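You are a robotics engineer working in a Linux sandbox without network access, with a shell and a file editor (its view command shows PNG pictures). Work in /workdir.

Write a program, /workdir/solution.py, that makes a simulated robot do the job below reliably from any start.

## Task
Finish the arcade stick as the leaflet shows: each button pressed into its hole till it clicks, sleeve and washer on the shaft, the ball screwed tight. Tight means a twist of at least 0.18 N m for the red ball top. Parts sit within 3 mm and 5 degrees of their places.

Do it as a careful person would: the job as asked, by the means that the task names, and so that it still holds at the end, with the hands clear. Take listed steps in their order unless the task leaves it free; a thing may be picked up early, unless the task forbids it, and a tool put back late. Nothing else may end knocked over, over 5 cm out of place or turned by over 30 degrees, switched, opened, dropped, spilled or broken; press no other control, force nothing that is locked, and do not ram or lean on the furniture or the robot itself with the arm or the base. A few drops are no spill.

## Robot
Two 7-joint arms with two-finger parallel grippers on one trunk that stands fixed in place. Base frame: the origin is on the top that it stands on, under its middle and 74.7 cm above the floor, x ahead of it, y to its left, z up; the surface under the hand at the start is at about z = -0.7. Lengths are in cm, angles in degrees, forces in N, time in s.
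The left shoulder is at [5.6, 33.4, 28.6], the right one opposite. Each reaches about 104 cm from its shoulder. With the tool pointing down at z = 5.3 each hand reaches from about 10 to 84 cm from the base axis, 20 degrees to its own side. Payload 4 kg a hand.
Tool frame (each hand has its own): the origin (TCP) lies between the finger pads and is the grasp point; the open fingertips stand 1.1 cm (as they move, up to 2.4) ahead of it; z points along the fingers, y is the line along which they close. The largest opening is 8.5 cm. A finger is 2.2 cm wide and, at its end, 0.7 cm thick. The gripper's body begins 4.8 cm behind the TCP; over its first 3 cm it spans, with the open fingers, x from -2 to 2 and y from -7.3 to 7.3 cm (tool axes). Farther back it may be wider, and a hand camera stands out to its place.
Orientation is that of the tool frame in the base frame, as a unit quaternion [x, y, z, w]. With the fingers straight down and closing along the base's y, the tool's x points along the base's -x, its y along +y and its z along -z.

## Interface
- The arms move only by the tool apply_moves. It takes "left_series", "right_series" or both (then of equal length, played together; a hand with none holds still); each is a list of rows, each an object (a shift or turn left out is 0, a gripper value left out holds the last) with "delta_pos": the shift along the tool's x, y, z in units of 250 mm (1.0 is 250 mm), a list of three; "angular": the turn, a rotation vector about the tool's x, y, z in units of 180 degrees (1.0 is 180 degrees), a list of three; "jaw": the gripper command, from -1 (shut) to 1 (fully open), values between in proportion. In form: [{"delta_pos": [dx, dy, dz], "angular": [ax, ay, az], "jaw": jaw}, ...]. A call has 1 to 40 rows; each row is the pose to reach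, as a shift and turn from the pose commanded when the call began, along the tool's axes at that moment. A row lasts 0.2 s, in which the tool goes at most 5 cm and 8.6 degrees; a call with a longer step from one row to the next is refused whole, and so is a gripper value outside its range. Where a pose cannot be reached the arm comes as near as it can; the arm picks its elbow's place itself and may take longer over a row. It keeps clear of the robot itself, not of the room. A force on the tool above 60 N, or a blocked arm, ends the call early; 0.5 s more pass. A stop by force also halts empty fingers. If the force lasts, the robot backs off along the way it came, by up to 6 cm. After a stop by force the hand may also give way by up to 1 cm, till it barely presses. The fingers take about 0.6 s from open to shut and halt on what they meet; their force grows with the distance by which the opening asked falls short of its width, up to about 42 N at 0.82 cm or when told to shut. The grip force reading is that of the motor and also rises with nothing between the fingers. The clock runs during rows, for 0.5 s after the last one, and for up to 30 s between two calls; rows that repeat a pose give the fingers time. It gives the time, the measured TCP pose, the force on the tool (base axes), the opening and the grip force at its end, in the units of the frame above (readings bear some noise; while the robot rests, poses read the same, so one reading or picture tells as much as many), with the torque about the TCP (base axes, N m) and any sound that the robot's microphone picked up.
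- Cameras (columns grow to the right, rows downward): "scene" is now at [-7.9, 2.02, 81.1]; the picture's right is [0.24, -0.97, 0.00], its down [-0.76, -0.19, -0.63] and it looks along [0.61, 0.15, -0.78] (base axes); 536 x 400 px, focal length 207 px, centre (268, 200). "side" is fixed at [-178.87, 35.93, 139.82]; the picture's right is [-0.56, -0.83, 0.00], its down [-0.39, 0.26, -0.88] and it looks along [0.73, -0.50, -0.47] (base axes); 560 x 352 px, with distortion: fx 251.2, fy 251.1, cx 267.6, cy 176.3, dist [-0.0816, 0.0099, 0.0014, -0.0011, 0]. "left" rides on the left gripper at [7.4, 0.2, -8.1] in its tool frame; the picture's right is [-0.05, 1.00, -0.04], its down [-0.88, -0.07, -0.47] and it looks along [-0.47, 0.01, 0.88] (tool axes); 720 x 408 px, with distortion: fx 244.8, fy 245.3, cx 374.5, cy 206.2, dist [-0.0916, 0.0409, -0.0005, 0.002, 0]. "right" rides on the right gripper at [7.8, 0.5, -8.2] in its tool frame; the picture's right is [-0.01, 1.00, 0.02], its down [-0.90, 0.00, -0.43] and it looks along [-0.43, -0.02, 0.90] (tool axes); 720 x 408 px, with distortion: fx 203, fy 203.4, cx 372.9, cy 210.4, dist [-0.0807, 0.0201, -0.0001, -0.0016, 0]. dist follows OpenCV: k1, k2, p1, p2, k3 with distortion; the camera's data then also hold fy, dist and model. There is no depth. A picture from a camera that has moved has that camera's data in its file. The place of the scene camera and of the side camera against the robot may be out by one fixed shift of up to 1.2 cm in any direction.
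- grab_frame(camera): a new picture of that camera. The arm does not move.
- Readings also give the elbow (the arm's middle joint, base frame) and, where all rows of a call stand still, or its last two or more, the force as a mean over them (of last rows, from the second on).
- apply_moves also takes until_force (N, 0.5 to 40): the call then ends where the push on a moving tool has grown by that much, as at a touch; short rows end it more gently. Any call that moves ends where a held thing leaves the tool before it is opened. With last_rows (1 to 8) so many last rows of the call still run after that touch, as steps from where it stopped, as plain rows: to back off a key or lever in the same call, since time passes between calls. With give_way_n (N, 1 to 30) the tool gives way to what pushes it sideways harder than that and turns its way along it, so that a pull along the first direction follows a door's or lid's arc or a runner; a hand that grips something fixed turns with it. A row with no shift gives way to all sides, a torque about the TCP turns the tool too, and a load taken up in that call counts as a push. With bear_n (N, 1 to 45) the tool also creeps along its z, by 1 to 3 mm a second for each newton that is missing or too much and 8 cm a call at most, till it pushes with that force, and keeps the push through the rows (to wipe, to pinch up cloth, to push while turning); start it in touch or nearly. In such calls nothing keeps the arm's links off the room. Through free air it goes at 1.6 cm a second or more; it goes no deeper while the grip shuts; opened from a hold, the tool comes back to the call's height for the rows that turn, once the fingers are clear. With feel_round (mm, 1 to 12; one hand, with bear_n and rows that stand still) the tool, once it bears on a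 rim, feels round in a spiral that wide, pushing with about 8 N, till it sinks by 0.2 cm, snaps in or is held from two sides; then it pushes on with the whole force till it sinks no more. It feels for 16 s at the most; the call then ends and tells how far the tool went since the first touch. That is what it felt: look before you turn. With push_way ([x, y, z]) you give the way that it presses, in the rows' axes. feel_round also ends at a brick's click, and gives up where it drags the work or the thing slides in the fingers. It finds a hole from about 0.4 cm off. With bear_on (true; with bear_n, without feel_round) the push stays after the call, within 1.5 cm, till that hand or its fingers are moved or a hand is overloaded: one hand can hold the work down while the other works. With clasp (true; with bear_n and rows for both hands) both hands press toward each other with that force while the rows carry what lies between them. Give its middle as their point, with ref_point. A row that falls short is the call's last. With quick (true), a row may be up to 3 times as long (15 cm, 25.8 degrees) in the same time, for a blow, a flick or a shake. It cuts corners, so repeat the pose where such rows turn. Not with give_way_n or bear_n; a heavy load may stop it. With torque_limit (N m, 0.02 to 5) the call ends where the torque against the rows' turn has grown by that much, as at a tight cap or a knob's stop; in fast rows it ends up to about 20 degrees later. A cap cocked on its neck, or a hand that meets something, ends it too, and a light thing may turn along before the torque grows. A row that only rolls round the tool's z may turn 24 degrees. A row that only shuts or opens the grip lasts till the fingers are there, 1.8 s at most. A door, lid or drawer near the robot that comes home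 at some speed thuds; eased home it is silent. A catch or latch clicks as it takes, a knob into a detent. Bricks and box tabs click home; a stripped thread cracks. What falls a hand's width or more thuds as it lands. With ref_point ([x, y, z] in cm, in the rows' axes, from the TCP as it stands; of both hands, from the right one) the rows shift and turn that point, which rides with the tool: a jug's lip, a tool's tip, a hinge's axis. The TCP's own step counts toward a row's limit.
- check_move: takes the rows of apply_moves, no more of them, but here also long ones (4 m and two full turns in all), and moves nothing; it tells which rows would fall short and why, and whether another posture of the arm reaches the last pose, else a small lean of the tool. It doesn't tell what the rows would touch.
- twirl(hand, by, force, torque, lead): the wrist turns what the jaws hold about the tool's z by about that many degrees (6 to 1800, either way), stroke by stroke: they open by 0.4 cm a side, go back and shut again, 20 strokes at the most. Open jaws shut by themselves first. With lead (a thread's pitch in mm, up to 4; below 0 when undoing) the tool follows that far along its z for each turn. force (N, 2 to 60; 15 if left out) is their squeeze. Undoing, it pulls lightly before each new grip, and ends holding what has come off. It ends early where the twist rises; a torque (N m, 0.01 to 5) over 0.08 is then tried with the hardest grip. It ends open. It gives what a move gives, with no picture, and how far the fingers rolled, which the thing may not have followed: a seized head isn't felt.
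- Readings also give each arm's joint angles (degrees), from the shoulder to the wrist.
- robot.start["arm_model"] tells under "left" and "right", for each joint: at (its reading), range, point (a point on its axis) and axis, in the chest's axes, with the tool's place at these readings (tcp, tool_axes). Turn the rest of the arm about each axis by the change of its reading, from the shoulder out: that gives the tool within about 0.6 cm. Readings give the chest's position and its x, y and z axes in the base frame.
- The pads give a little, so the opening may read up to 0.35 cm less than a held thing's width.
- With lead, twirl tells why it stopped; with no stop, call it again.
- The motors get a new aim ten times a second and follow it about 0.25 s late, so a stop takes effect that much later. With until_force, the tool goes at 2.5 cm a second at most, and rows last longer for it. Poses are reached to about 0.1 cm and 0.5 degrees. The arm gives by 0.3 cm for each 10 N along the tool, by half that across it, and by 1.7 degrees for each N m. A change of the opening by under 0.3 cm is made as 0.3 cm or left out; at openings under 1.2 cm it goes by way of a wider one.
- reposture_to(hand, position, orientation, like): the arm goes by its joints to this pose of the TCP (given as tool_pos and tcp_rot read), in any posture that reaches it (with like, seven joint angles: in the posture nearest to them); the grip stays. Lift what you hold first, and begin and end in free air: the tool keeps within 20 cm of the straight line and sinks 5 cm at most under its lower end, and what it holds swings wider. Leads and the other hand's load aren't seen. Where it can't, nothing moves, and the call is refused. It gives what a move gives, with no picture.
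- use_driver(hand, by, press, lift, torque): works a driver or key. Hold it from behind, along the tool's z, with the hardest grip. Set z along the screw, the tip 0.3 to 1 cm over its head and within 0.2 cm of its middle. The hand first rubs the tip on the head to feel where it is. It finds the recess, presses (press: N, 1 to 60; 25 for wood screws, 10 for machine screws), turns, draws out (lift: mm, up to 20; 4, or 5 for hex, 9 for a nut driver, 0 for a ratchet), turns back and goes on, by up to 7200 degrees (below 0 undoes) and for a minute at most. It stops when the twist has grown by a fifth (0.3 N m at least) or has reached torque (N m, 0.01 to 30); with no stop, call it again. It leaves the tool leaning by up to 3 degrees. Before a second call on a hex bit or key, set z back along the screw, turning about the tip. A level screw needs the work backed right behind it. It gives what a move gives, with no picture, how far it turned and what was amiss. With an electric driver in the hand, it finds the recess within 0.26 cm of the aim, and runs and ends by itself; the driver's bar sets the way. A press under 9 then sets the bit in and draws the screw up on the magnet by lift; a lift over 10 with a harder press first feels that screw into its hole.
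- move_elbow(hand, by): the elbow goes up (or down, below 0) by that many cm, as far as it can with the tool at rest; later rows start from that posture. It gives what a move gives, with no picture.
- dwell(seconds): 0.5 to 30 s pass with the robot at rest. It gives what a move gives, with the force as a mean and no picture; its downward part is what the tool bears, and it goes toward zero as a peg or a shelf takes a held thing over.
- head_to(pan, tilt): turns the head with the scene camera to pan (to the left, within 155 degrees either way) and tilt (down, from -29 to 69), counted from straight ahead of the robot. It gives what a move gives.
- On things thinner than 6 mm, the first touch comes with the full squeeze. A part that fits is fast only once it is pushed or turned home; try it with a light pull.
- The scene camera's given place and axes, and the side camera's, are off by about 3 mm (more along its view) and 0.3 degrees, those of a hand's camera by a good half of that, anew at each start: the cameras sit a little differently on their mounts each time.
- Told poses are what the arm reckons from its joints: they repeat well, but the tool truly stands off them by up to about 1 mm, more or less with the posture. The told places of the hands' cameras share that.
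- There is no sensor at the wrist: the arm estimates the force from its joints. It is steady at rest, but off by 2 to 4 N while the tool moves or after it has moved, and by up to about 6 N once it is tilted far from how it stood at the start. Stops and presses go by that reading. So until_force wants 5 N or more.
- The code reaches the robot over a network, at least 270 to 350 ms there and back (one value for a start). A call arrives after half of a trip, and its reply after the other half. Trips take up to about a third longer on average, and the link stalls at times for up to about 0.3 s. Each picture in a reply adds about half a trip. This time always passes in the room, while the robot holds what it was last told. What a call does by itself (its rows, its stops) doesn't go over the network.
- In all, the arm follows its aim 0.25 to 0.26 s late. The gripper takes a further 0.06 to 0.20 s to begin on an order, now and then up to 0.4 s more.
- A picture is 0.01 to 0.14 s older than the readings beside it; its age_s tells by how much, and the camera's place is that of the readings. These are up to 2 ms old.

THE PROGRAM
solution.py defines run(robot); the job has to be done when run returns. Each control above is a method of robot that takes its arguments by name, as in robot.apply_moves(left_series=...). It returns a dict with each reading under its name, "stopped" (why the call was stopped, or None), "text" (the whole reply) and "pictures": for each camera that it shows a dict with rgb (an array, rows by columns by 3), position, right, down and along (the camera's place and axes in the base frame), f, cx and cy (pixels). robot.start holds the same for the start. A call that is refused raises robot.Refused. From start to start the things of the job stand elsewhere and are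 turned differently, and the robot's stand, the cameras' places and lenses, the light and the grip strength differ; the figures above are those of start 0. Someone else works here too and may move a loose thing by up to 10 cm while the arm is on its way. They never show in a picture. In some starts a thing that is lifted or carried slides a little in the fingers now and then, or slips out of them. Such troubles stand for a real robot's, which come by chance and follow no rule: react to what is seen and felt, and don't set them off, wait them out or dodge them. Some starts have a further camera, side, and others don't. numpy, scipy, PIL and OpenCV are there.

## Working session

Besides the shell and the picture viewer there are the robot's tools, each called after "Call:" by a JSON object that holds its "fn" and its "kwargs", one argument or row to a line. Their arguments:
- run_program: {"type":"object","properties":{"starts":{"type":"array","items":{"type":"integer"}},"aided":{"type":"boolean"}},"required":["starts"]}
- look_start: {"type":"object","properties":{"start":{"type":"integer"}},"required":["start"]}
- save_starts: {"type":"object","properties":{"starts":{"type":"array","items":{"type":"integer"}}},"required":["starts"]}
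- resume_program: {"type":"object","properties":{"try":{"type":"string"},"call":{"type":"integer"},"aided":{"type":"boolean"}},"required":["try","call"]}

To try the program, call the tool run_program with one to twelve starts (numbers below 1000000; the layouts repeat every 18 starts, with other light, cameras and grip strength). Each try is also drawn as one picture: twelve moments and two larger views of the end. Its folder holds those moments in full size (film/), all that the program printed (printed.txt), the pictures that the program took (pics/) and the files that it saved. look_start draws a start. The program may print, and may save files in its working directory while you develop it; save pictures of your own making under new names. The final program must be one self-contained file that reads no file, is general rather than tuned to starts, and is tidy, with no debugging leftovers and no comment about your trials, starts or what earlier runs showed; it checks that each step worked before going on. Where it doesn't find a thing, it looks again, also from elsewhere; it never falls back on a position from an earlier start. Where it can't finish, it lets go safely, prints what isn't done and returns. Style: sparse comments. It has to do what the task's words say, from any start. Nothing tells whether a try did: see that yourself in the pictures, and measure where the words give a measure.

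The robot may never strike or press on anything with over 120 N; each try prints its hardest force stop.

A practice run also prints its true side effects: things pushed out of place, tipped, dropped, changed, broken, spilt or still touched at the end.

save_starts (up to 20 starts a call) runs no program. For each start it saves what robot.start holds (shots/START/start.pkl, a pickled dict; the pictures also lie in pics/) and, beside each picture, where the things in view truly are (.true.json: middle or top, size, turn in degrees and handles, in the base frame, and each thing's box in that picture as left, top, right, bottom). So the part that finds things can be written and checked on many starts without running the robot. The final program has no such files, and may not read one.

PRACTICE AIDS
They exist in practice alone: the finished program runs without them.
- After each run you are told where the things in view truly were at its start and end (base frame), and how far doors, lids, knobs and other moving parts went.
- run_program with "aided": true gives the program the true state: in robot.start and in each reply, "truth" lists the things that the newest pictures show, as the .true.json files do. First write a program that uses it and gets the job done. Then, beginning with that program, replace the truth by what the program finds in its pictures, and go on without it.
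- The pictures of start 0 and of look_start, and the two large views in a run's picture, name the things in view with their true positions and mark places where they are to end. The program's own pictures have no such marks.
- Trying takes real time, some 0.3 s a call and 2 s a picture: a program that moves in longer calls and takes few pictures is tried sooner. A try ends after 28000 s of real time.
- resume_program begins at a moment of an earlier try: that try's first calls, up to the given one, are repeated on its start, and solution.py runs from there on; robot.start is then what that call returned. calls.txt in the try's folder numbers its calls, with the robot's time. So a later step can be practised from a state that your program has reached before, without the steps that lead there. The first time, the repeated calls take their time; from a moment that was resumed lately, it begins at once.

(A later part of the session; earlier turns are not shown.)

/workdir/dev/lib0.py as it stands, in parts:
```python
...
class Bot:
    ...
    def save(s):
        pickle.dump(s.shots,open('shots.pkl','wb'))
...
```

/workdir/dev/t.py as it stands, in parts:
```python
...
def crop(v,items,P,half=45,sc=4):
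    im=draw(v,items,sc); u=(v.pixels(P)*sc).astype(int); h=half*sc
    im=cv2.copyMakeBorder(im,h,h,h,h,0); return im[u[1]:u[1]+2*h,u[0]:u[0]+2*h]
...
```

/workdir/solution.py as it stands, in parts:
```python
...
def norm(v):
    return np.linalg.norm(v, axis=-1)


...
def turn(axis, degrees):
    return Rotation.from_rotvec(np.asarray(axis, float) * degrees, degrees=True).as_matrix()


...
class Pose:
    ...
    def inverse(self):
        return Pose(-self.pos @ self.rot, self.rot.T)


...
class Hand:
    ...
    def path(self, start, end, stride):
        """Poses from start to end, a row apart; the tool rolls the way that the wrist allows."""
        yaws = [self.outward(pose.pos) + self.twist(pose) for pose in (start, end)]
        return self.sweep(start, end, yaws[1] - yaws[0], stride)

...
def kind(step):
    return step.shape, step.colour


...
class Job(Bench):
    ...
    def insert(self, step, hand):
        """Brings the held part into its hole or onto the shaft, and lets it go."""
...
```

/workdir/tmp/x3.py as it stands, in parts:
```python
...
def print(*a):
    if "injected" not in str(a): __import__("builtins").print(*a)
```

```bash
cd /workdir && for d in runs/036_*; do echo "$d: printed $(wc -c < $d/printed.txt) bytes; same file: $(cmp -s $d/solution.py solution.py && echo yes)"; cat $d/printed.txt; done
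cat > tmp/check036.py <<'E'
import sys; sys.path.insert(0,'.')
import numpy as np, solution as S
# order: case(x,y,z,yaw); sleeve, washer, red, yellow, green, blue, white, red, yellow, green, orange, purple, small white, ball
D={
102:"54 -2.1 4.4 52 49.8 -10.4 6.2 49.7 -10.5 4.7 58.7 -2.2 4.2 55.3 .5 4.2 57.8 3.6 4.2 60.7 6.4 4.2 57.3 -6.2 4.2 53.9 -3.6 4.2 61.2 .9 4.2 64.1 3.7 4.2 50.8 4.1 4.2 53.2 7.2 4.2 55.7 10.3 4.2 49.7 -10.4 9.5",
103:"46.9 -8.2 4 -41 38.8 -3.5 5.8 38.9 -3.6 4.3 45.5 -8 3.8 49.4 -9.6 3.8 52.2 -18.6 3.8 55 -15.4 3.8 42.6 -11.3 3.8 46.6 -12.9 3.8 49.6 -15.5 3.8 52.4 -12.3 3.8 53.2 -5.3 3.8 56.2 -7.9 3.8 59.2 -10.6 3.8 38.8 -3.5 9.1",
104:"50.3 -6.1 3.6 -45 42.6 -.9 5.3 42.6 -.9 3.8 49.6 -10.7 3.3 52.7 -7.7 3.3 54.8 -16.8 3.3 57.8 -13.8 3.3 45.8 -8.9 3.3 48.9 -5.8 3.3 52.4 -13.6 3.3 55.5 -10.5 3.3 56.8 -3.6 3.3 59.6 -6.5 3.3 62.4 -9.3 3.3 42.5 -.8 8.7",
105:"51.4 -2.3 3.5 51 47.1 -10.6 5.3 47.1 -10.6 3.8 56 -2.4 3.3 52.7 .3 3.3 61.5 3.4 3.3 58.2 6.1 3.3 54.6 -6.4 3.3 51.3 -3.7 3.3 58.5 .7 3.3 55.2 3.4 3.3 48.2 3.9 3.3 50.7 7 3.3 53.2 10.1 3.3 47.1 -10.6 8.7",
106:"43 -.9 4.2 53 38.9 -9.4 6 38.9 -9.4 4.4 47.6 -.9 3.9 44.1 1.7 3.9 52.9 5.2 3.9 49.4 7.8 3.9 46.3 -4.9 3.9 42.9 -2.3 3.9 50 2.3 3.9 46.5 4.9 3.9 39.5 5.2 3.9 41.9 8.4 3.9 44.3 11.6 3.9 38.9 -9.4 9.3",
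107:"44.9 -1.1 4 134 52.6 -6.4 5.8 52.7 -6.4 4.3 45.6 3.5 3.8 42.5 .5 3.8 40.4 9.7 3.8 37.4 6.7 3.8 49.4 1.6 3.8 46.3 -1.4 3.8 42.8 6.4 3.8 39.7 3.4 3.8 38.3 -3.5 3.8 35.6 -.7 3.8 32.8 2.2 3.8 52.6 -6.4 9.2",
531012:"54 -2.1 4.4 52 49.7 -10.5 6.2 49.7 -10.5 4.7 58.7 -2.2 4.2 55.3 .4 4.2 64.1 3.7 4.2 60.7 6.3 4.2 57.3 -6.2 4.2 53.9 -3.6 4.2 61.1 .9 4.2 57.8 3.6 4.2 50.7 4 4.2 53.2 7.2 4.2 55.7 10.3 4.2 49.7 -10.5 9.5",
277213:"46.9 -8.2 4 -41 38.8 -3.5 5.8 38.8 -3.5 4.3 45.5 -8 3.8 49.4 -9.6 3.8 52.4 -12.3 3.8 55 -15.4 3.8 42.6 -11.3 3.8 46.5 -12.9 3.8 49.5 -15.5 3.8 52.2 -18.6 3.8 53.2 -5.3 3.8 56.2 -7.9 3.8 59.2 -10.6 3.8 38.8 -3.5 9.1",
88214:"50.3 -6.1 3.6 -45 42.6 -.9 5.3 42.5 -1 3.8 49.6 -10.7 3.3 52.7 -7.7 3.3 55.5 -10.6 3.3 57.9 -13.8 3.3 45.8 -8.9 3.3 48.9 -5.9 3.3 52.4 -13.6 3.3 54.8 -16.9 3.3 56.8 -3.6 3.3 59.6 -6.5 3.3 62.4 -9.3 3.3 42.5 -.9 8.7",
700215:"51.4 -2.3 3.5 51 47 -10.6 5.3 47 -10.5 3.8 56 -2.4 3.3 52.7 .3 3.3 61.5 3.4 3.3 58.1 6.1 3.3 54.6 -6.4 3.3 51.3 -3.7 3.3 58.5 .7 3.3 55.2 3.4 3.3 48.1 3.9 3.3 50.6 7 3.3 53.1 10.1 3.3 47 -10.6 8.7",
333016:"42.9 -.9 4.2 53 38.8 -9.4 6 38.8 -9.4 4.4 47.5 -.9 3.9 44.1 1.7 3.9 52.8 5.2 3.9 49.4 7.7 3.9 46.3 -4.9 3.9 42.8 -2.3 3.9 49.9 2.3 3.9 46.5 4.9 3.9 39.5 5.2 3.9 41.9 8.4 3.9 44.3 11.6 3.9 38.8 -9.3 9.3",
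905417:"45 -.9 4 135 52.8 -6.2 5.8 52.8 -6.2 4.3 45.7 3.7 3.8 42.6 .6 3.8 39.8 3.5 3.8 37.4 6.7 3.8 49.5 1.8 3.8 46.4 -1.2 3.8 42.8 6.5 3.8 40.5 9.8 3.8 38.5 -3.5 3.8 35.7 -.6 3.8 32.9 2.2 3.8 52.8 -6.2 9.2"}
L,Sm=S.LARGE,S.SMALL
K=[(S.SLEEVE,'black'),(S.WASHER,'black')]+[(L,c) for c in 'red yellow green blue white red yellow green'.split()]+[(Sm,c) for c in 'orange purple white'.split()]+[(S.BALL,'red')]
for s,t in D.items():
    v=np.array(t.split(),float); case=S.Pose(v[:3],S.turn(S.Z,v[3])); P=case.inverse()(v[4:].reshape(14,3))
    m=[min((S.norm(p[:2]-st.place),st.name) for st in S.LEAFLET if S.kind(st)==k) for p,k in zip(P,K)]
    print(s,'worst off %.2f cm'%max(m)[0],'places filled',len({n for _,n in m}),'z buttons',set(np.round(P[2:13,2],1)),'sleeve/washer/ball',np.round(P[[0,1,13],2],1))
E
python3 tmp/check036.py
python3 - <<'E'
from PIL import Image, ImageDraw
import glob
ds=sorted(glob.glob('runs/036_*'))
M=Image.new('RGB',(640*4,363*3)); N=Image.new('RGB',(536*4,400*3))
for k,d in enumerate(ds):
    f=sorted(glob.glob(d+'/pics/*.png'))[-1]
    im=Image.open(f).convert('RGB').resize((640,363)); ImageDraw.Draw(im).text((4,4),d[5:],fill='yellow'); M.paste(im,((k%4)*640,(k//4)*363))
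    im=Image.open(glob.glob(d+'/film/11_*.png')[0]).convert('RGB').crop((52,0,588,400)); ImageDraw.Draw(im).text((4,4),d[5:],fill='yellow'); N.paste(im,((k%4)*536,(k//4)*400))
M.save('tmp/last036.png'); N.save('tmp/ends036.png')
E
```

```text
runs/036_start102: printed 0 bytes; same file: yes
runs/036_start103: printed 0 bytes; same file: yes
runs/036_start104: printed 0 bytes; same file: yes
runs/036_start105: printed 0 bytes; same file: yes
runs/036_start106: printed 0 bytes; same file: yes
runs/036_start107: printed 0 bytes; same file: yes
runs/036_start277213: printed 0 bytes; same file: yes
runs/036_start333016: printed 0 bytes; same file: yes
runs/036_start531012: printed 0 bytes; same file: yes
runs/036_start700215: printed 0 bytes; same file: yes
runs/036_start88214: printed 0 bytes; same file: yes
runs/036_start905417: printed 0 bytes; same file: yes
102 worst off 0.13 cm places filled 14 z buttons {np.float64(-0.2)} sleeve/washer/ball [1.8 0.3 5.1]
103 worst off 0.15 cm places filled 14 z buttons {np.float64(-0.2)} sleeve/washer/ball [1.8 0.3 5.1]
104 worst off 0.15 cm places filled 14 z buttons {np.float64(-0.3)} sleeve/washer/ball [1.7 0.2 5.1]
105 worst off 0.09 cm places filled 14 z buttons {np.float64(-0.2)} sleeve/washer/ball [1.8 0.3 5.2]
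106 worst off 0.12 cm places filled 14 z buttons {np.float64(-0.3)} sleeve/washer/ball [1.8 0.2 5.1]
107 worst off 0.13 cm places filled 14 z buttons {np.float64(-0.2)} sleeve/washer/ball [1.8 0.3 5.2]
531012 worst off 0.12 cm places filled 14 z buttons {np.float64(-0.2)} sleeve/washer/ball [1.8 0.3 5.1]
277213 worst off 0.15 cm places filled 14 z buttons {np.float64(-0.2)} sleeve/washer/ball [1.8 0.3 5.1]
88214 worst off 0.16 cm places filled 14 z buttons {np.float64(-0.3)} sleeve/washer/ball [1.7 0.2 5.1]
700215 worst off 0.12 cm places filled 14 z buttons {np.float64(-0.2)} sleeve/washer/ball [1.8 0.3 5.2]
333016 worst off 0.07 cm places filled 14 z buttons {np.float64(-0.3)} sleeve/washer/ball [1.8 0.2 5.1]
905417 worst off 0.10 cm places filled 14 z buttons {np.float64(-0.2)} sleeve/washer/ball [1.8 0.3 5.2]
```

View /workdir/tmp/last036.png

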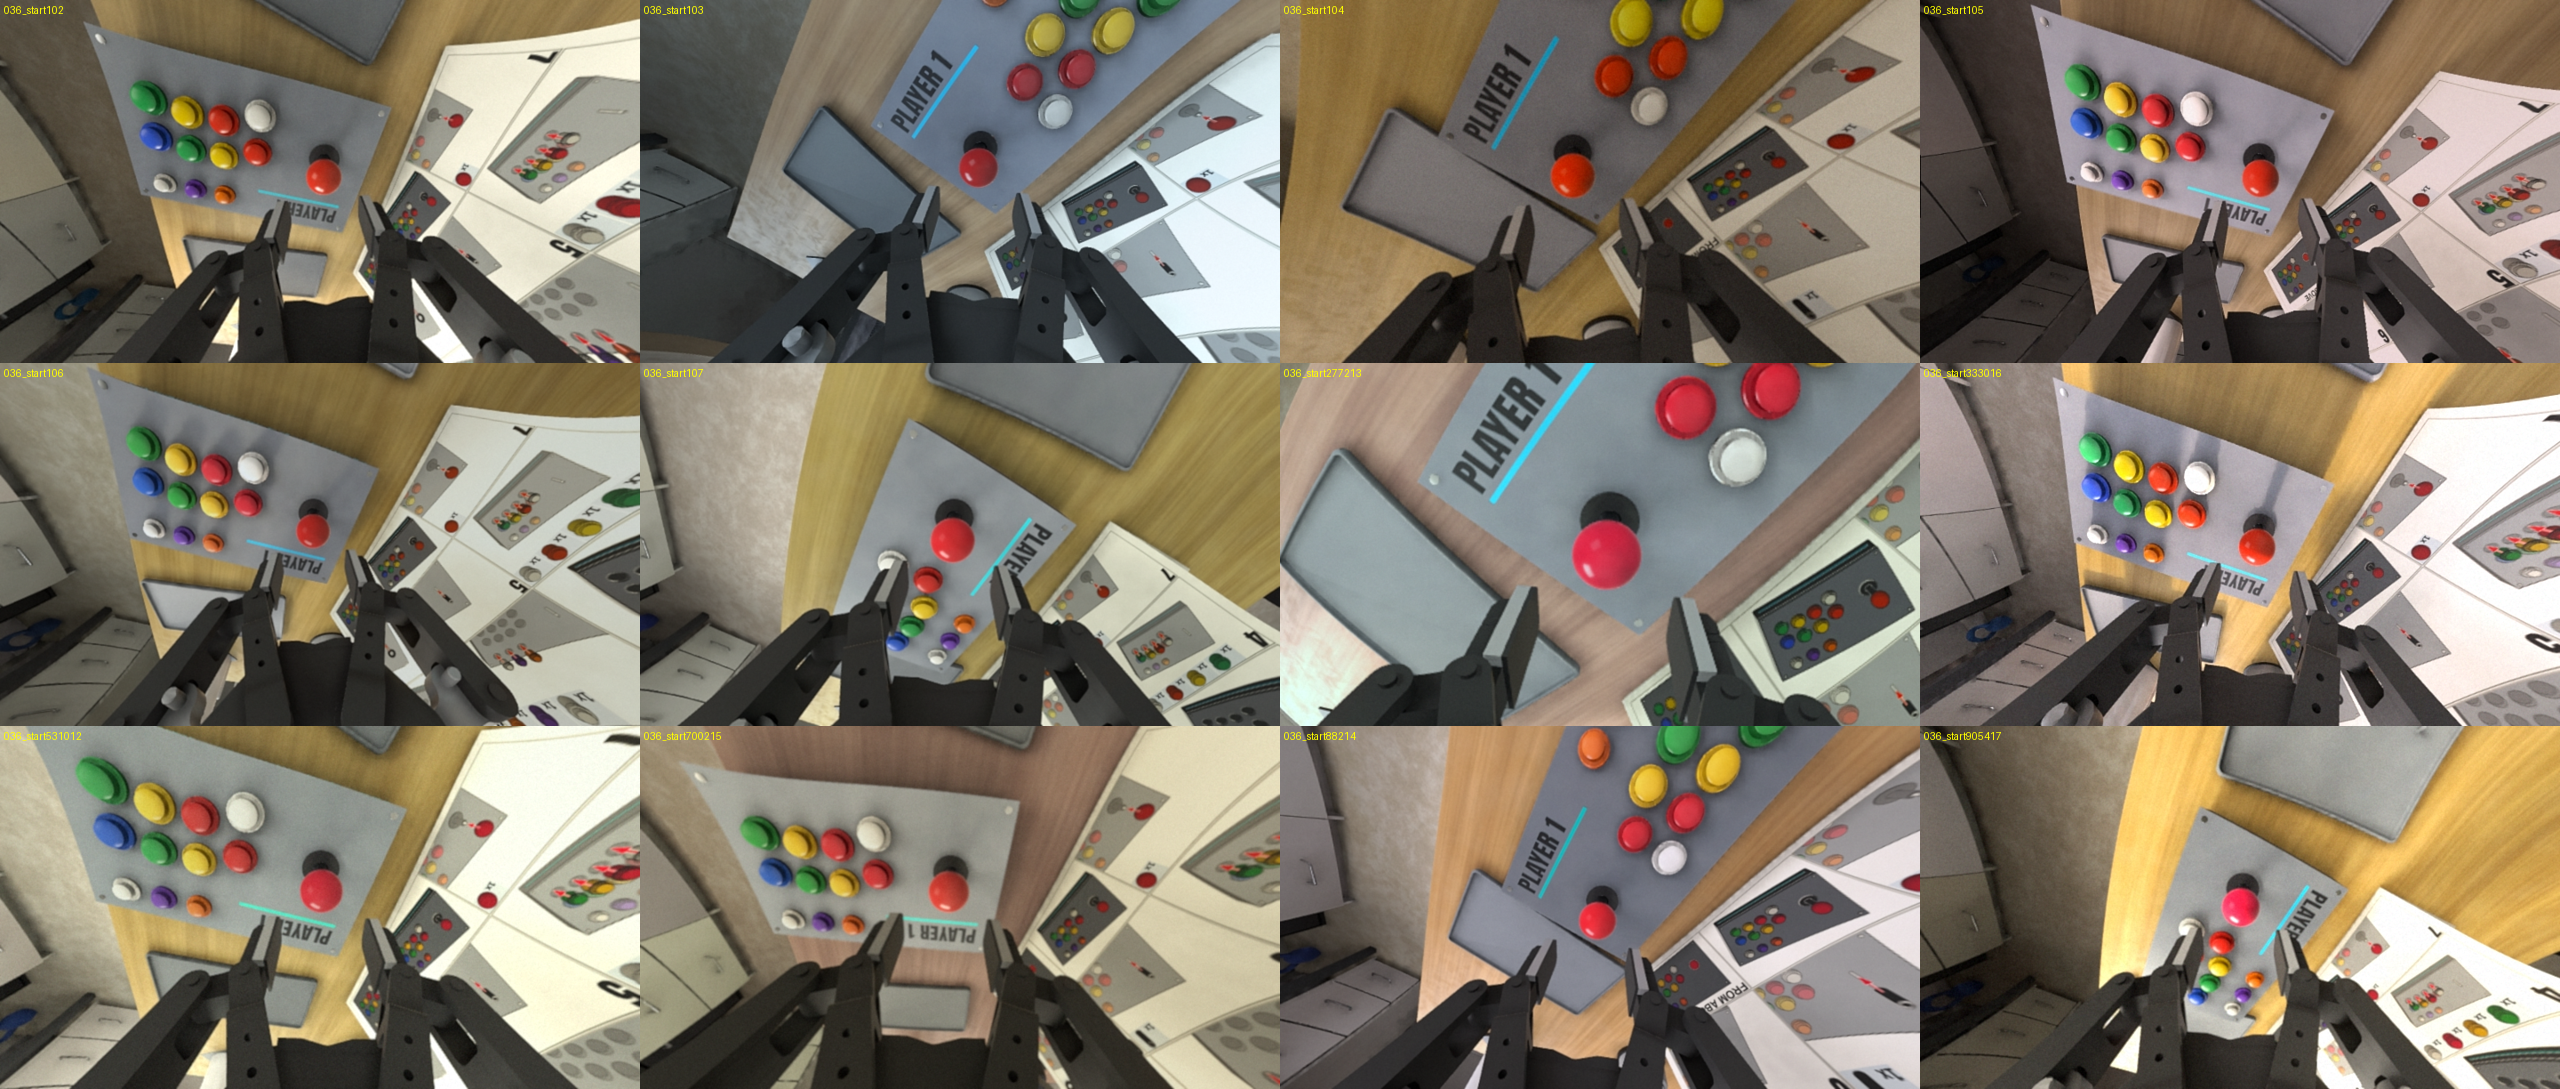

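View /workdir/tmp/ends036.png

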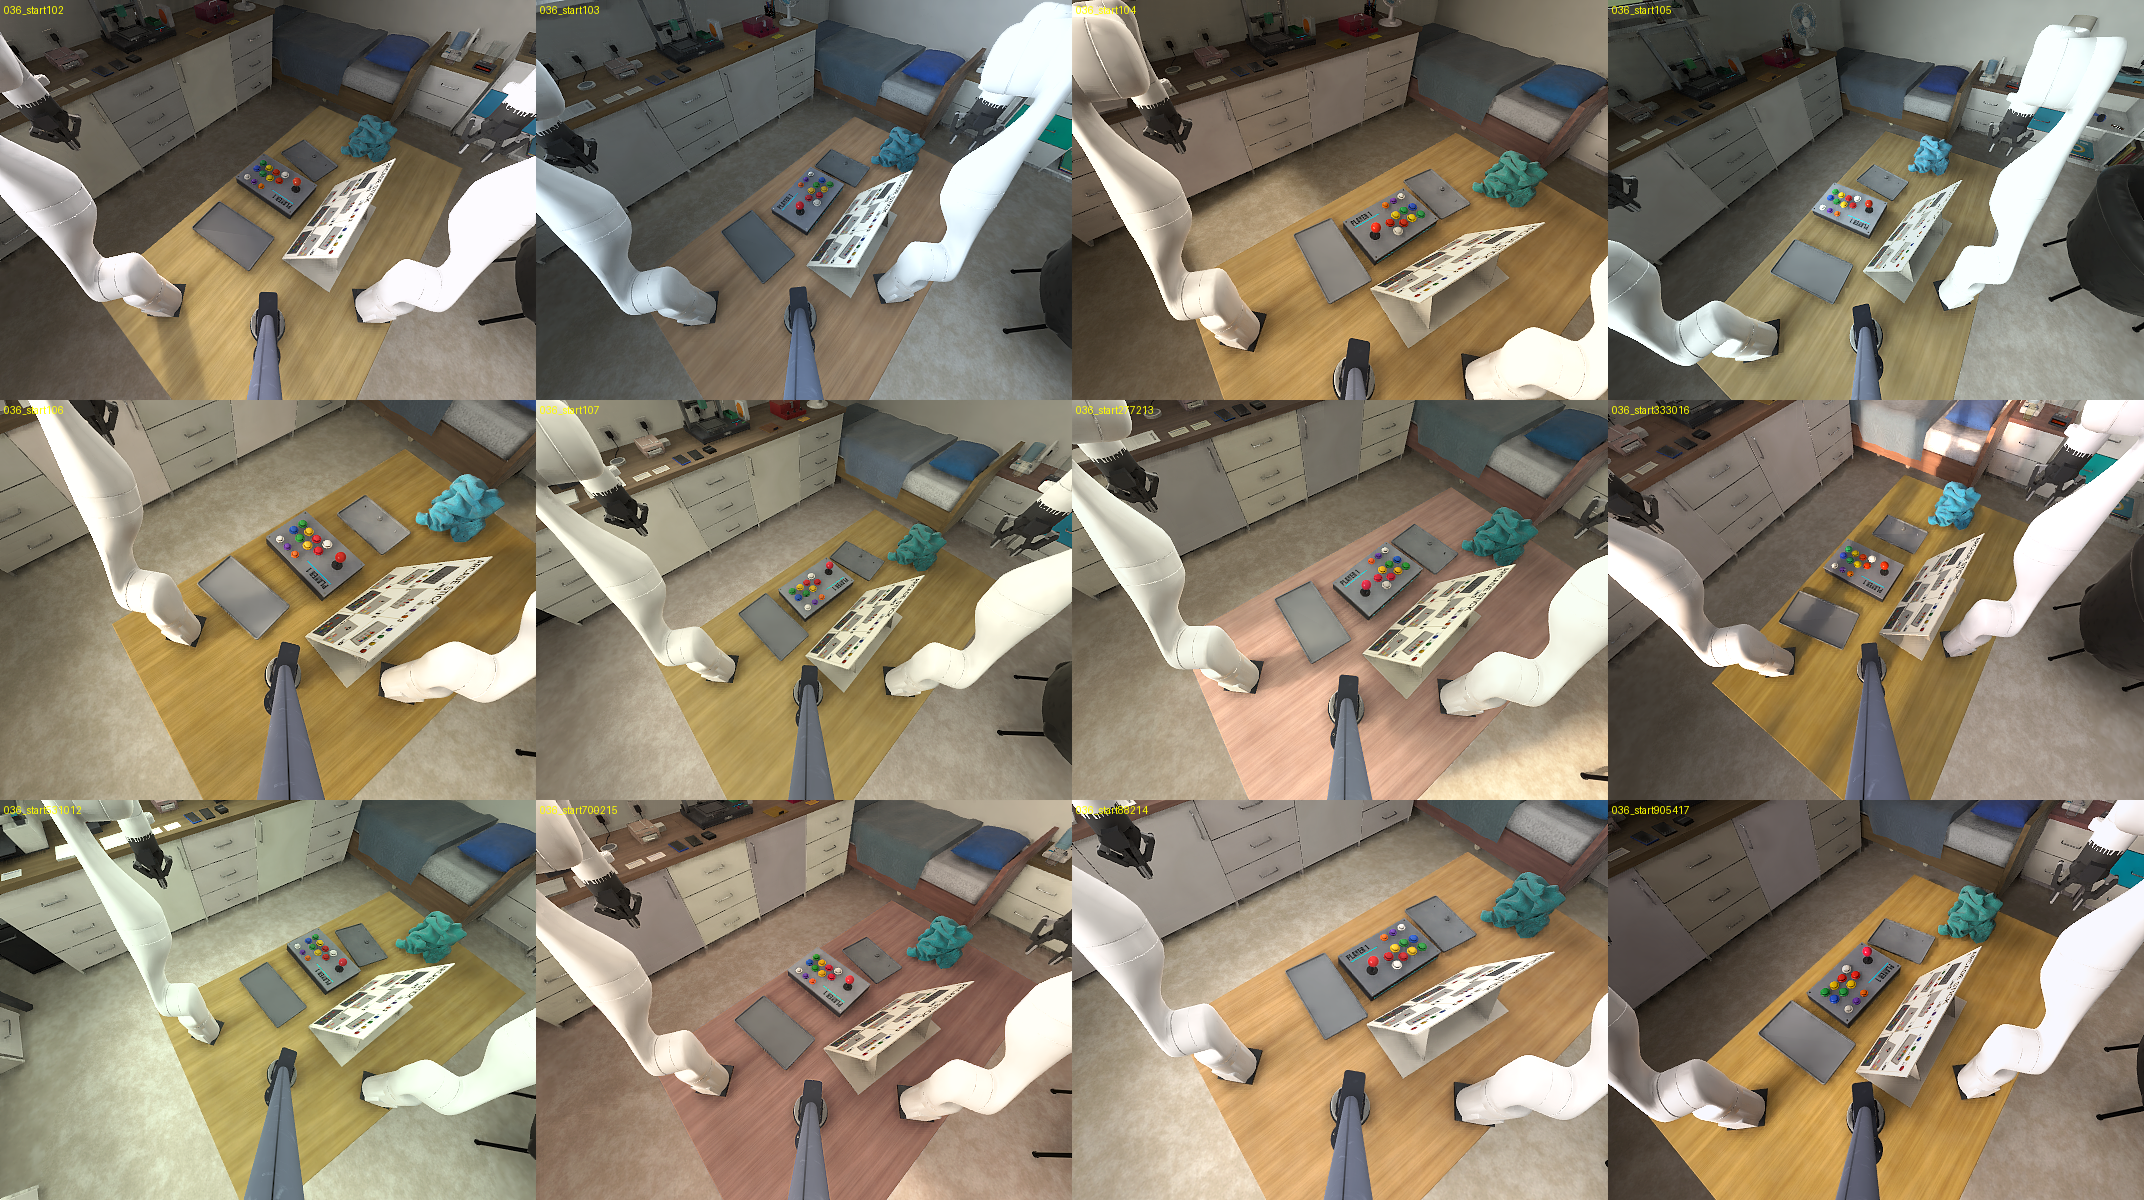

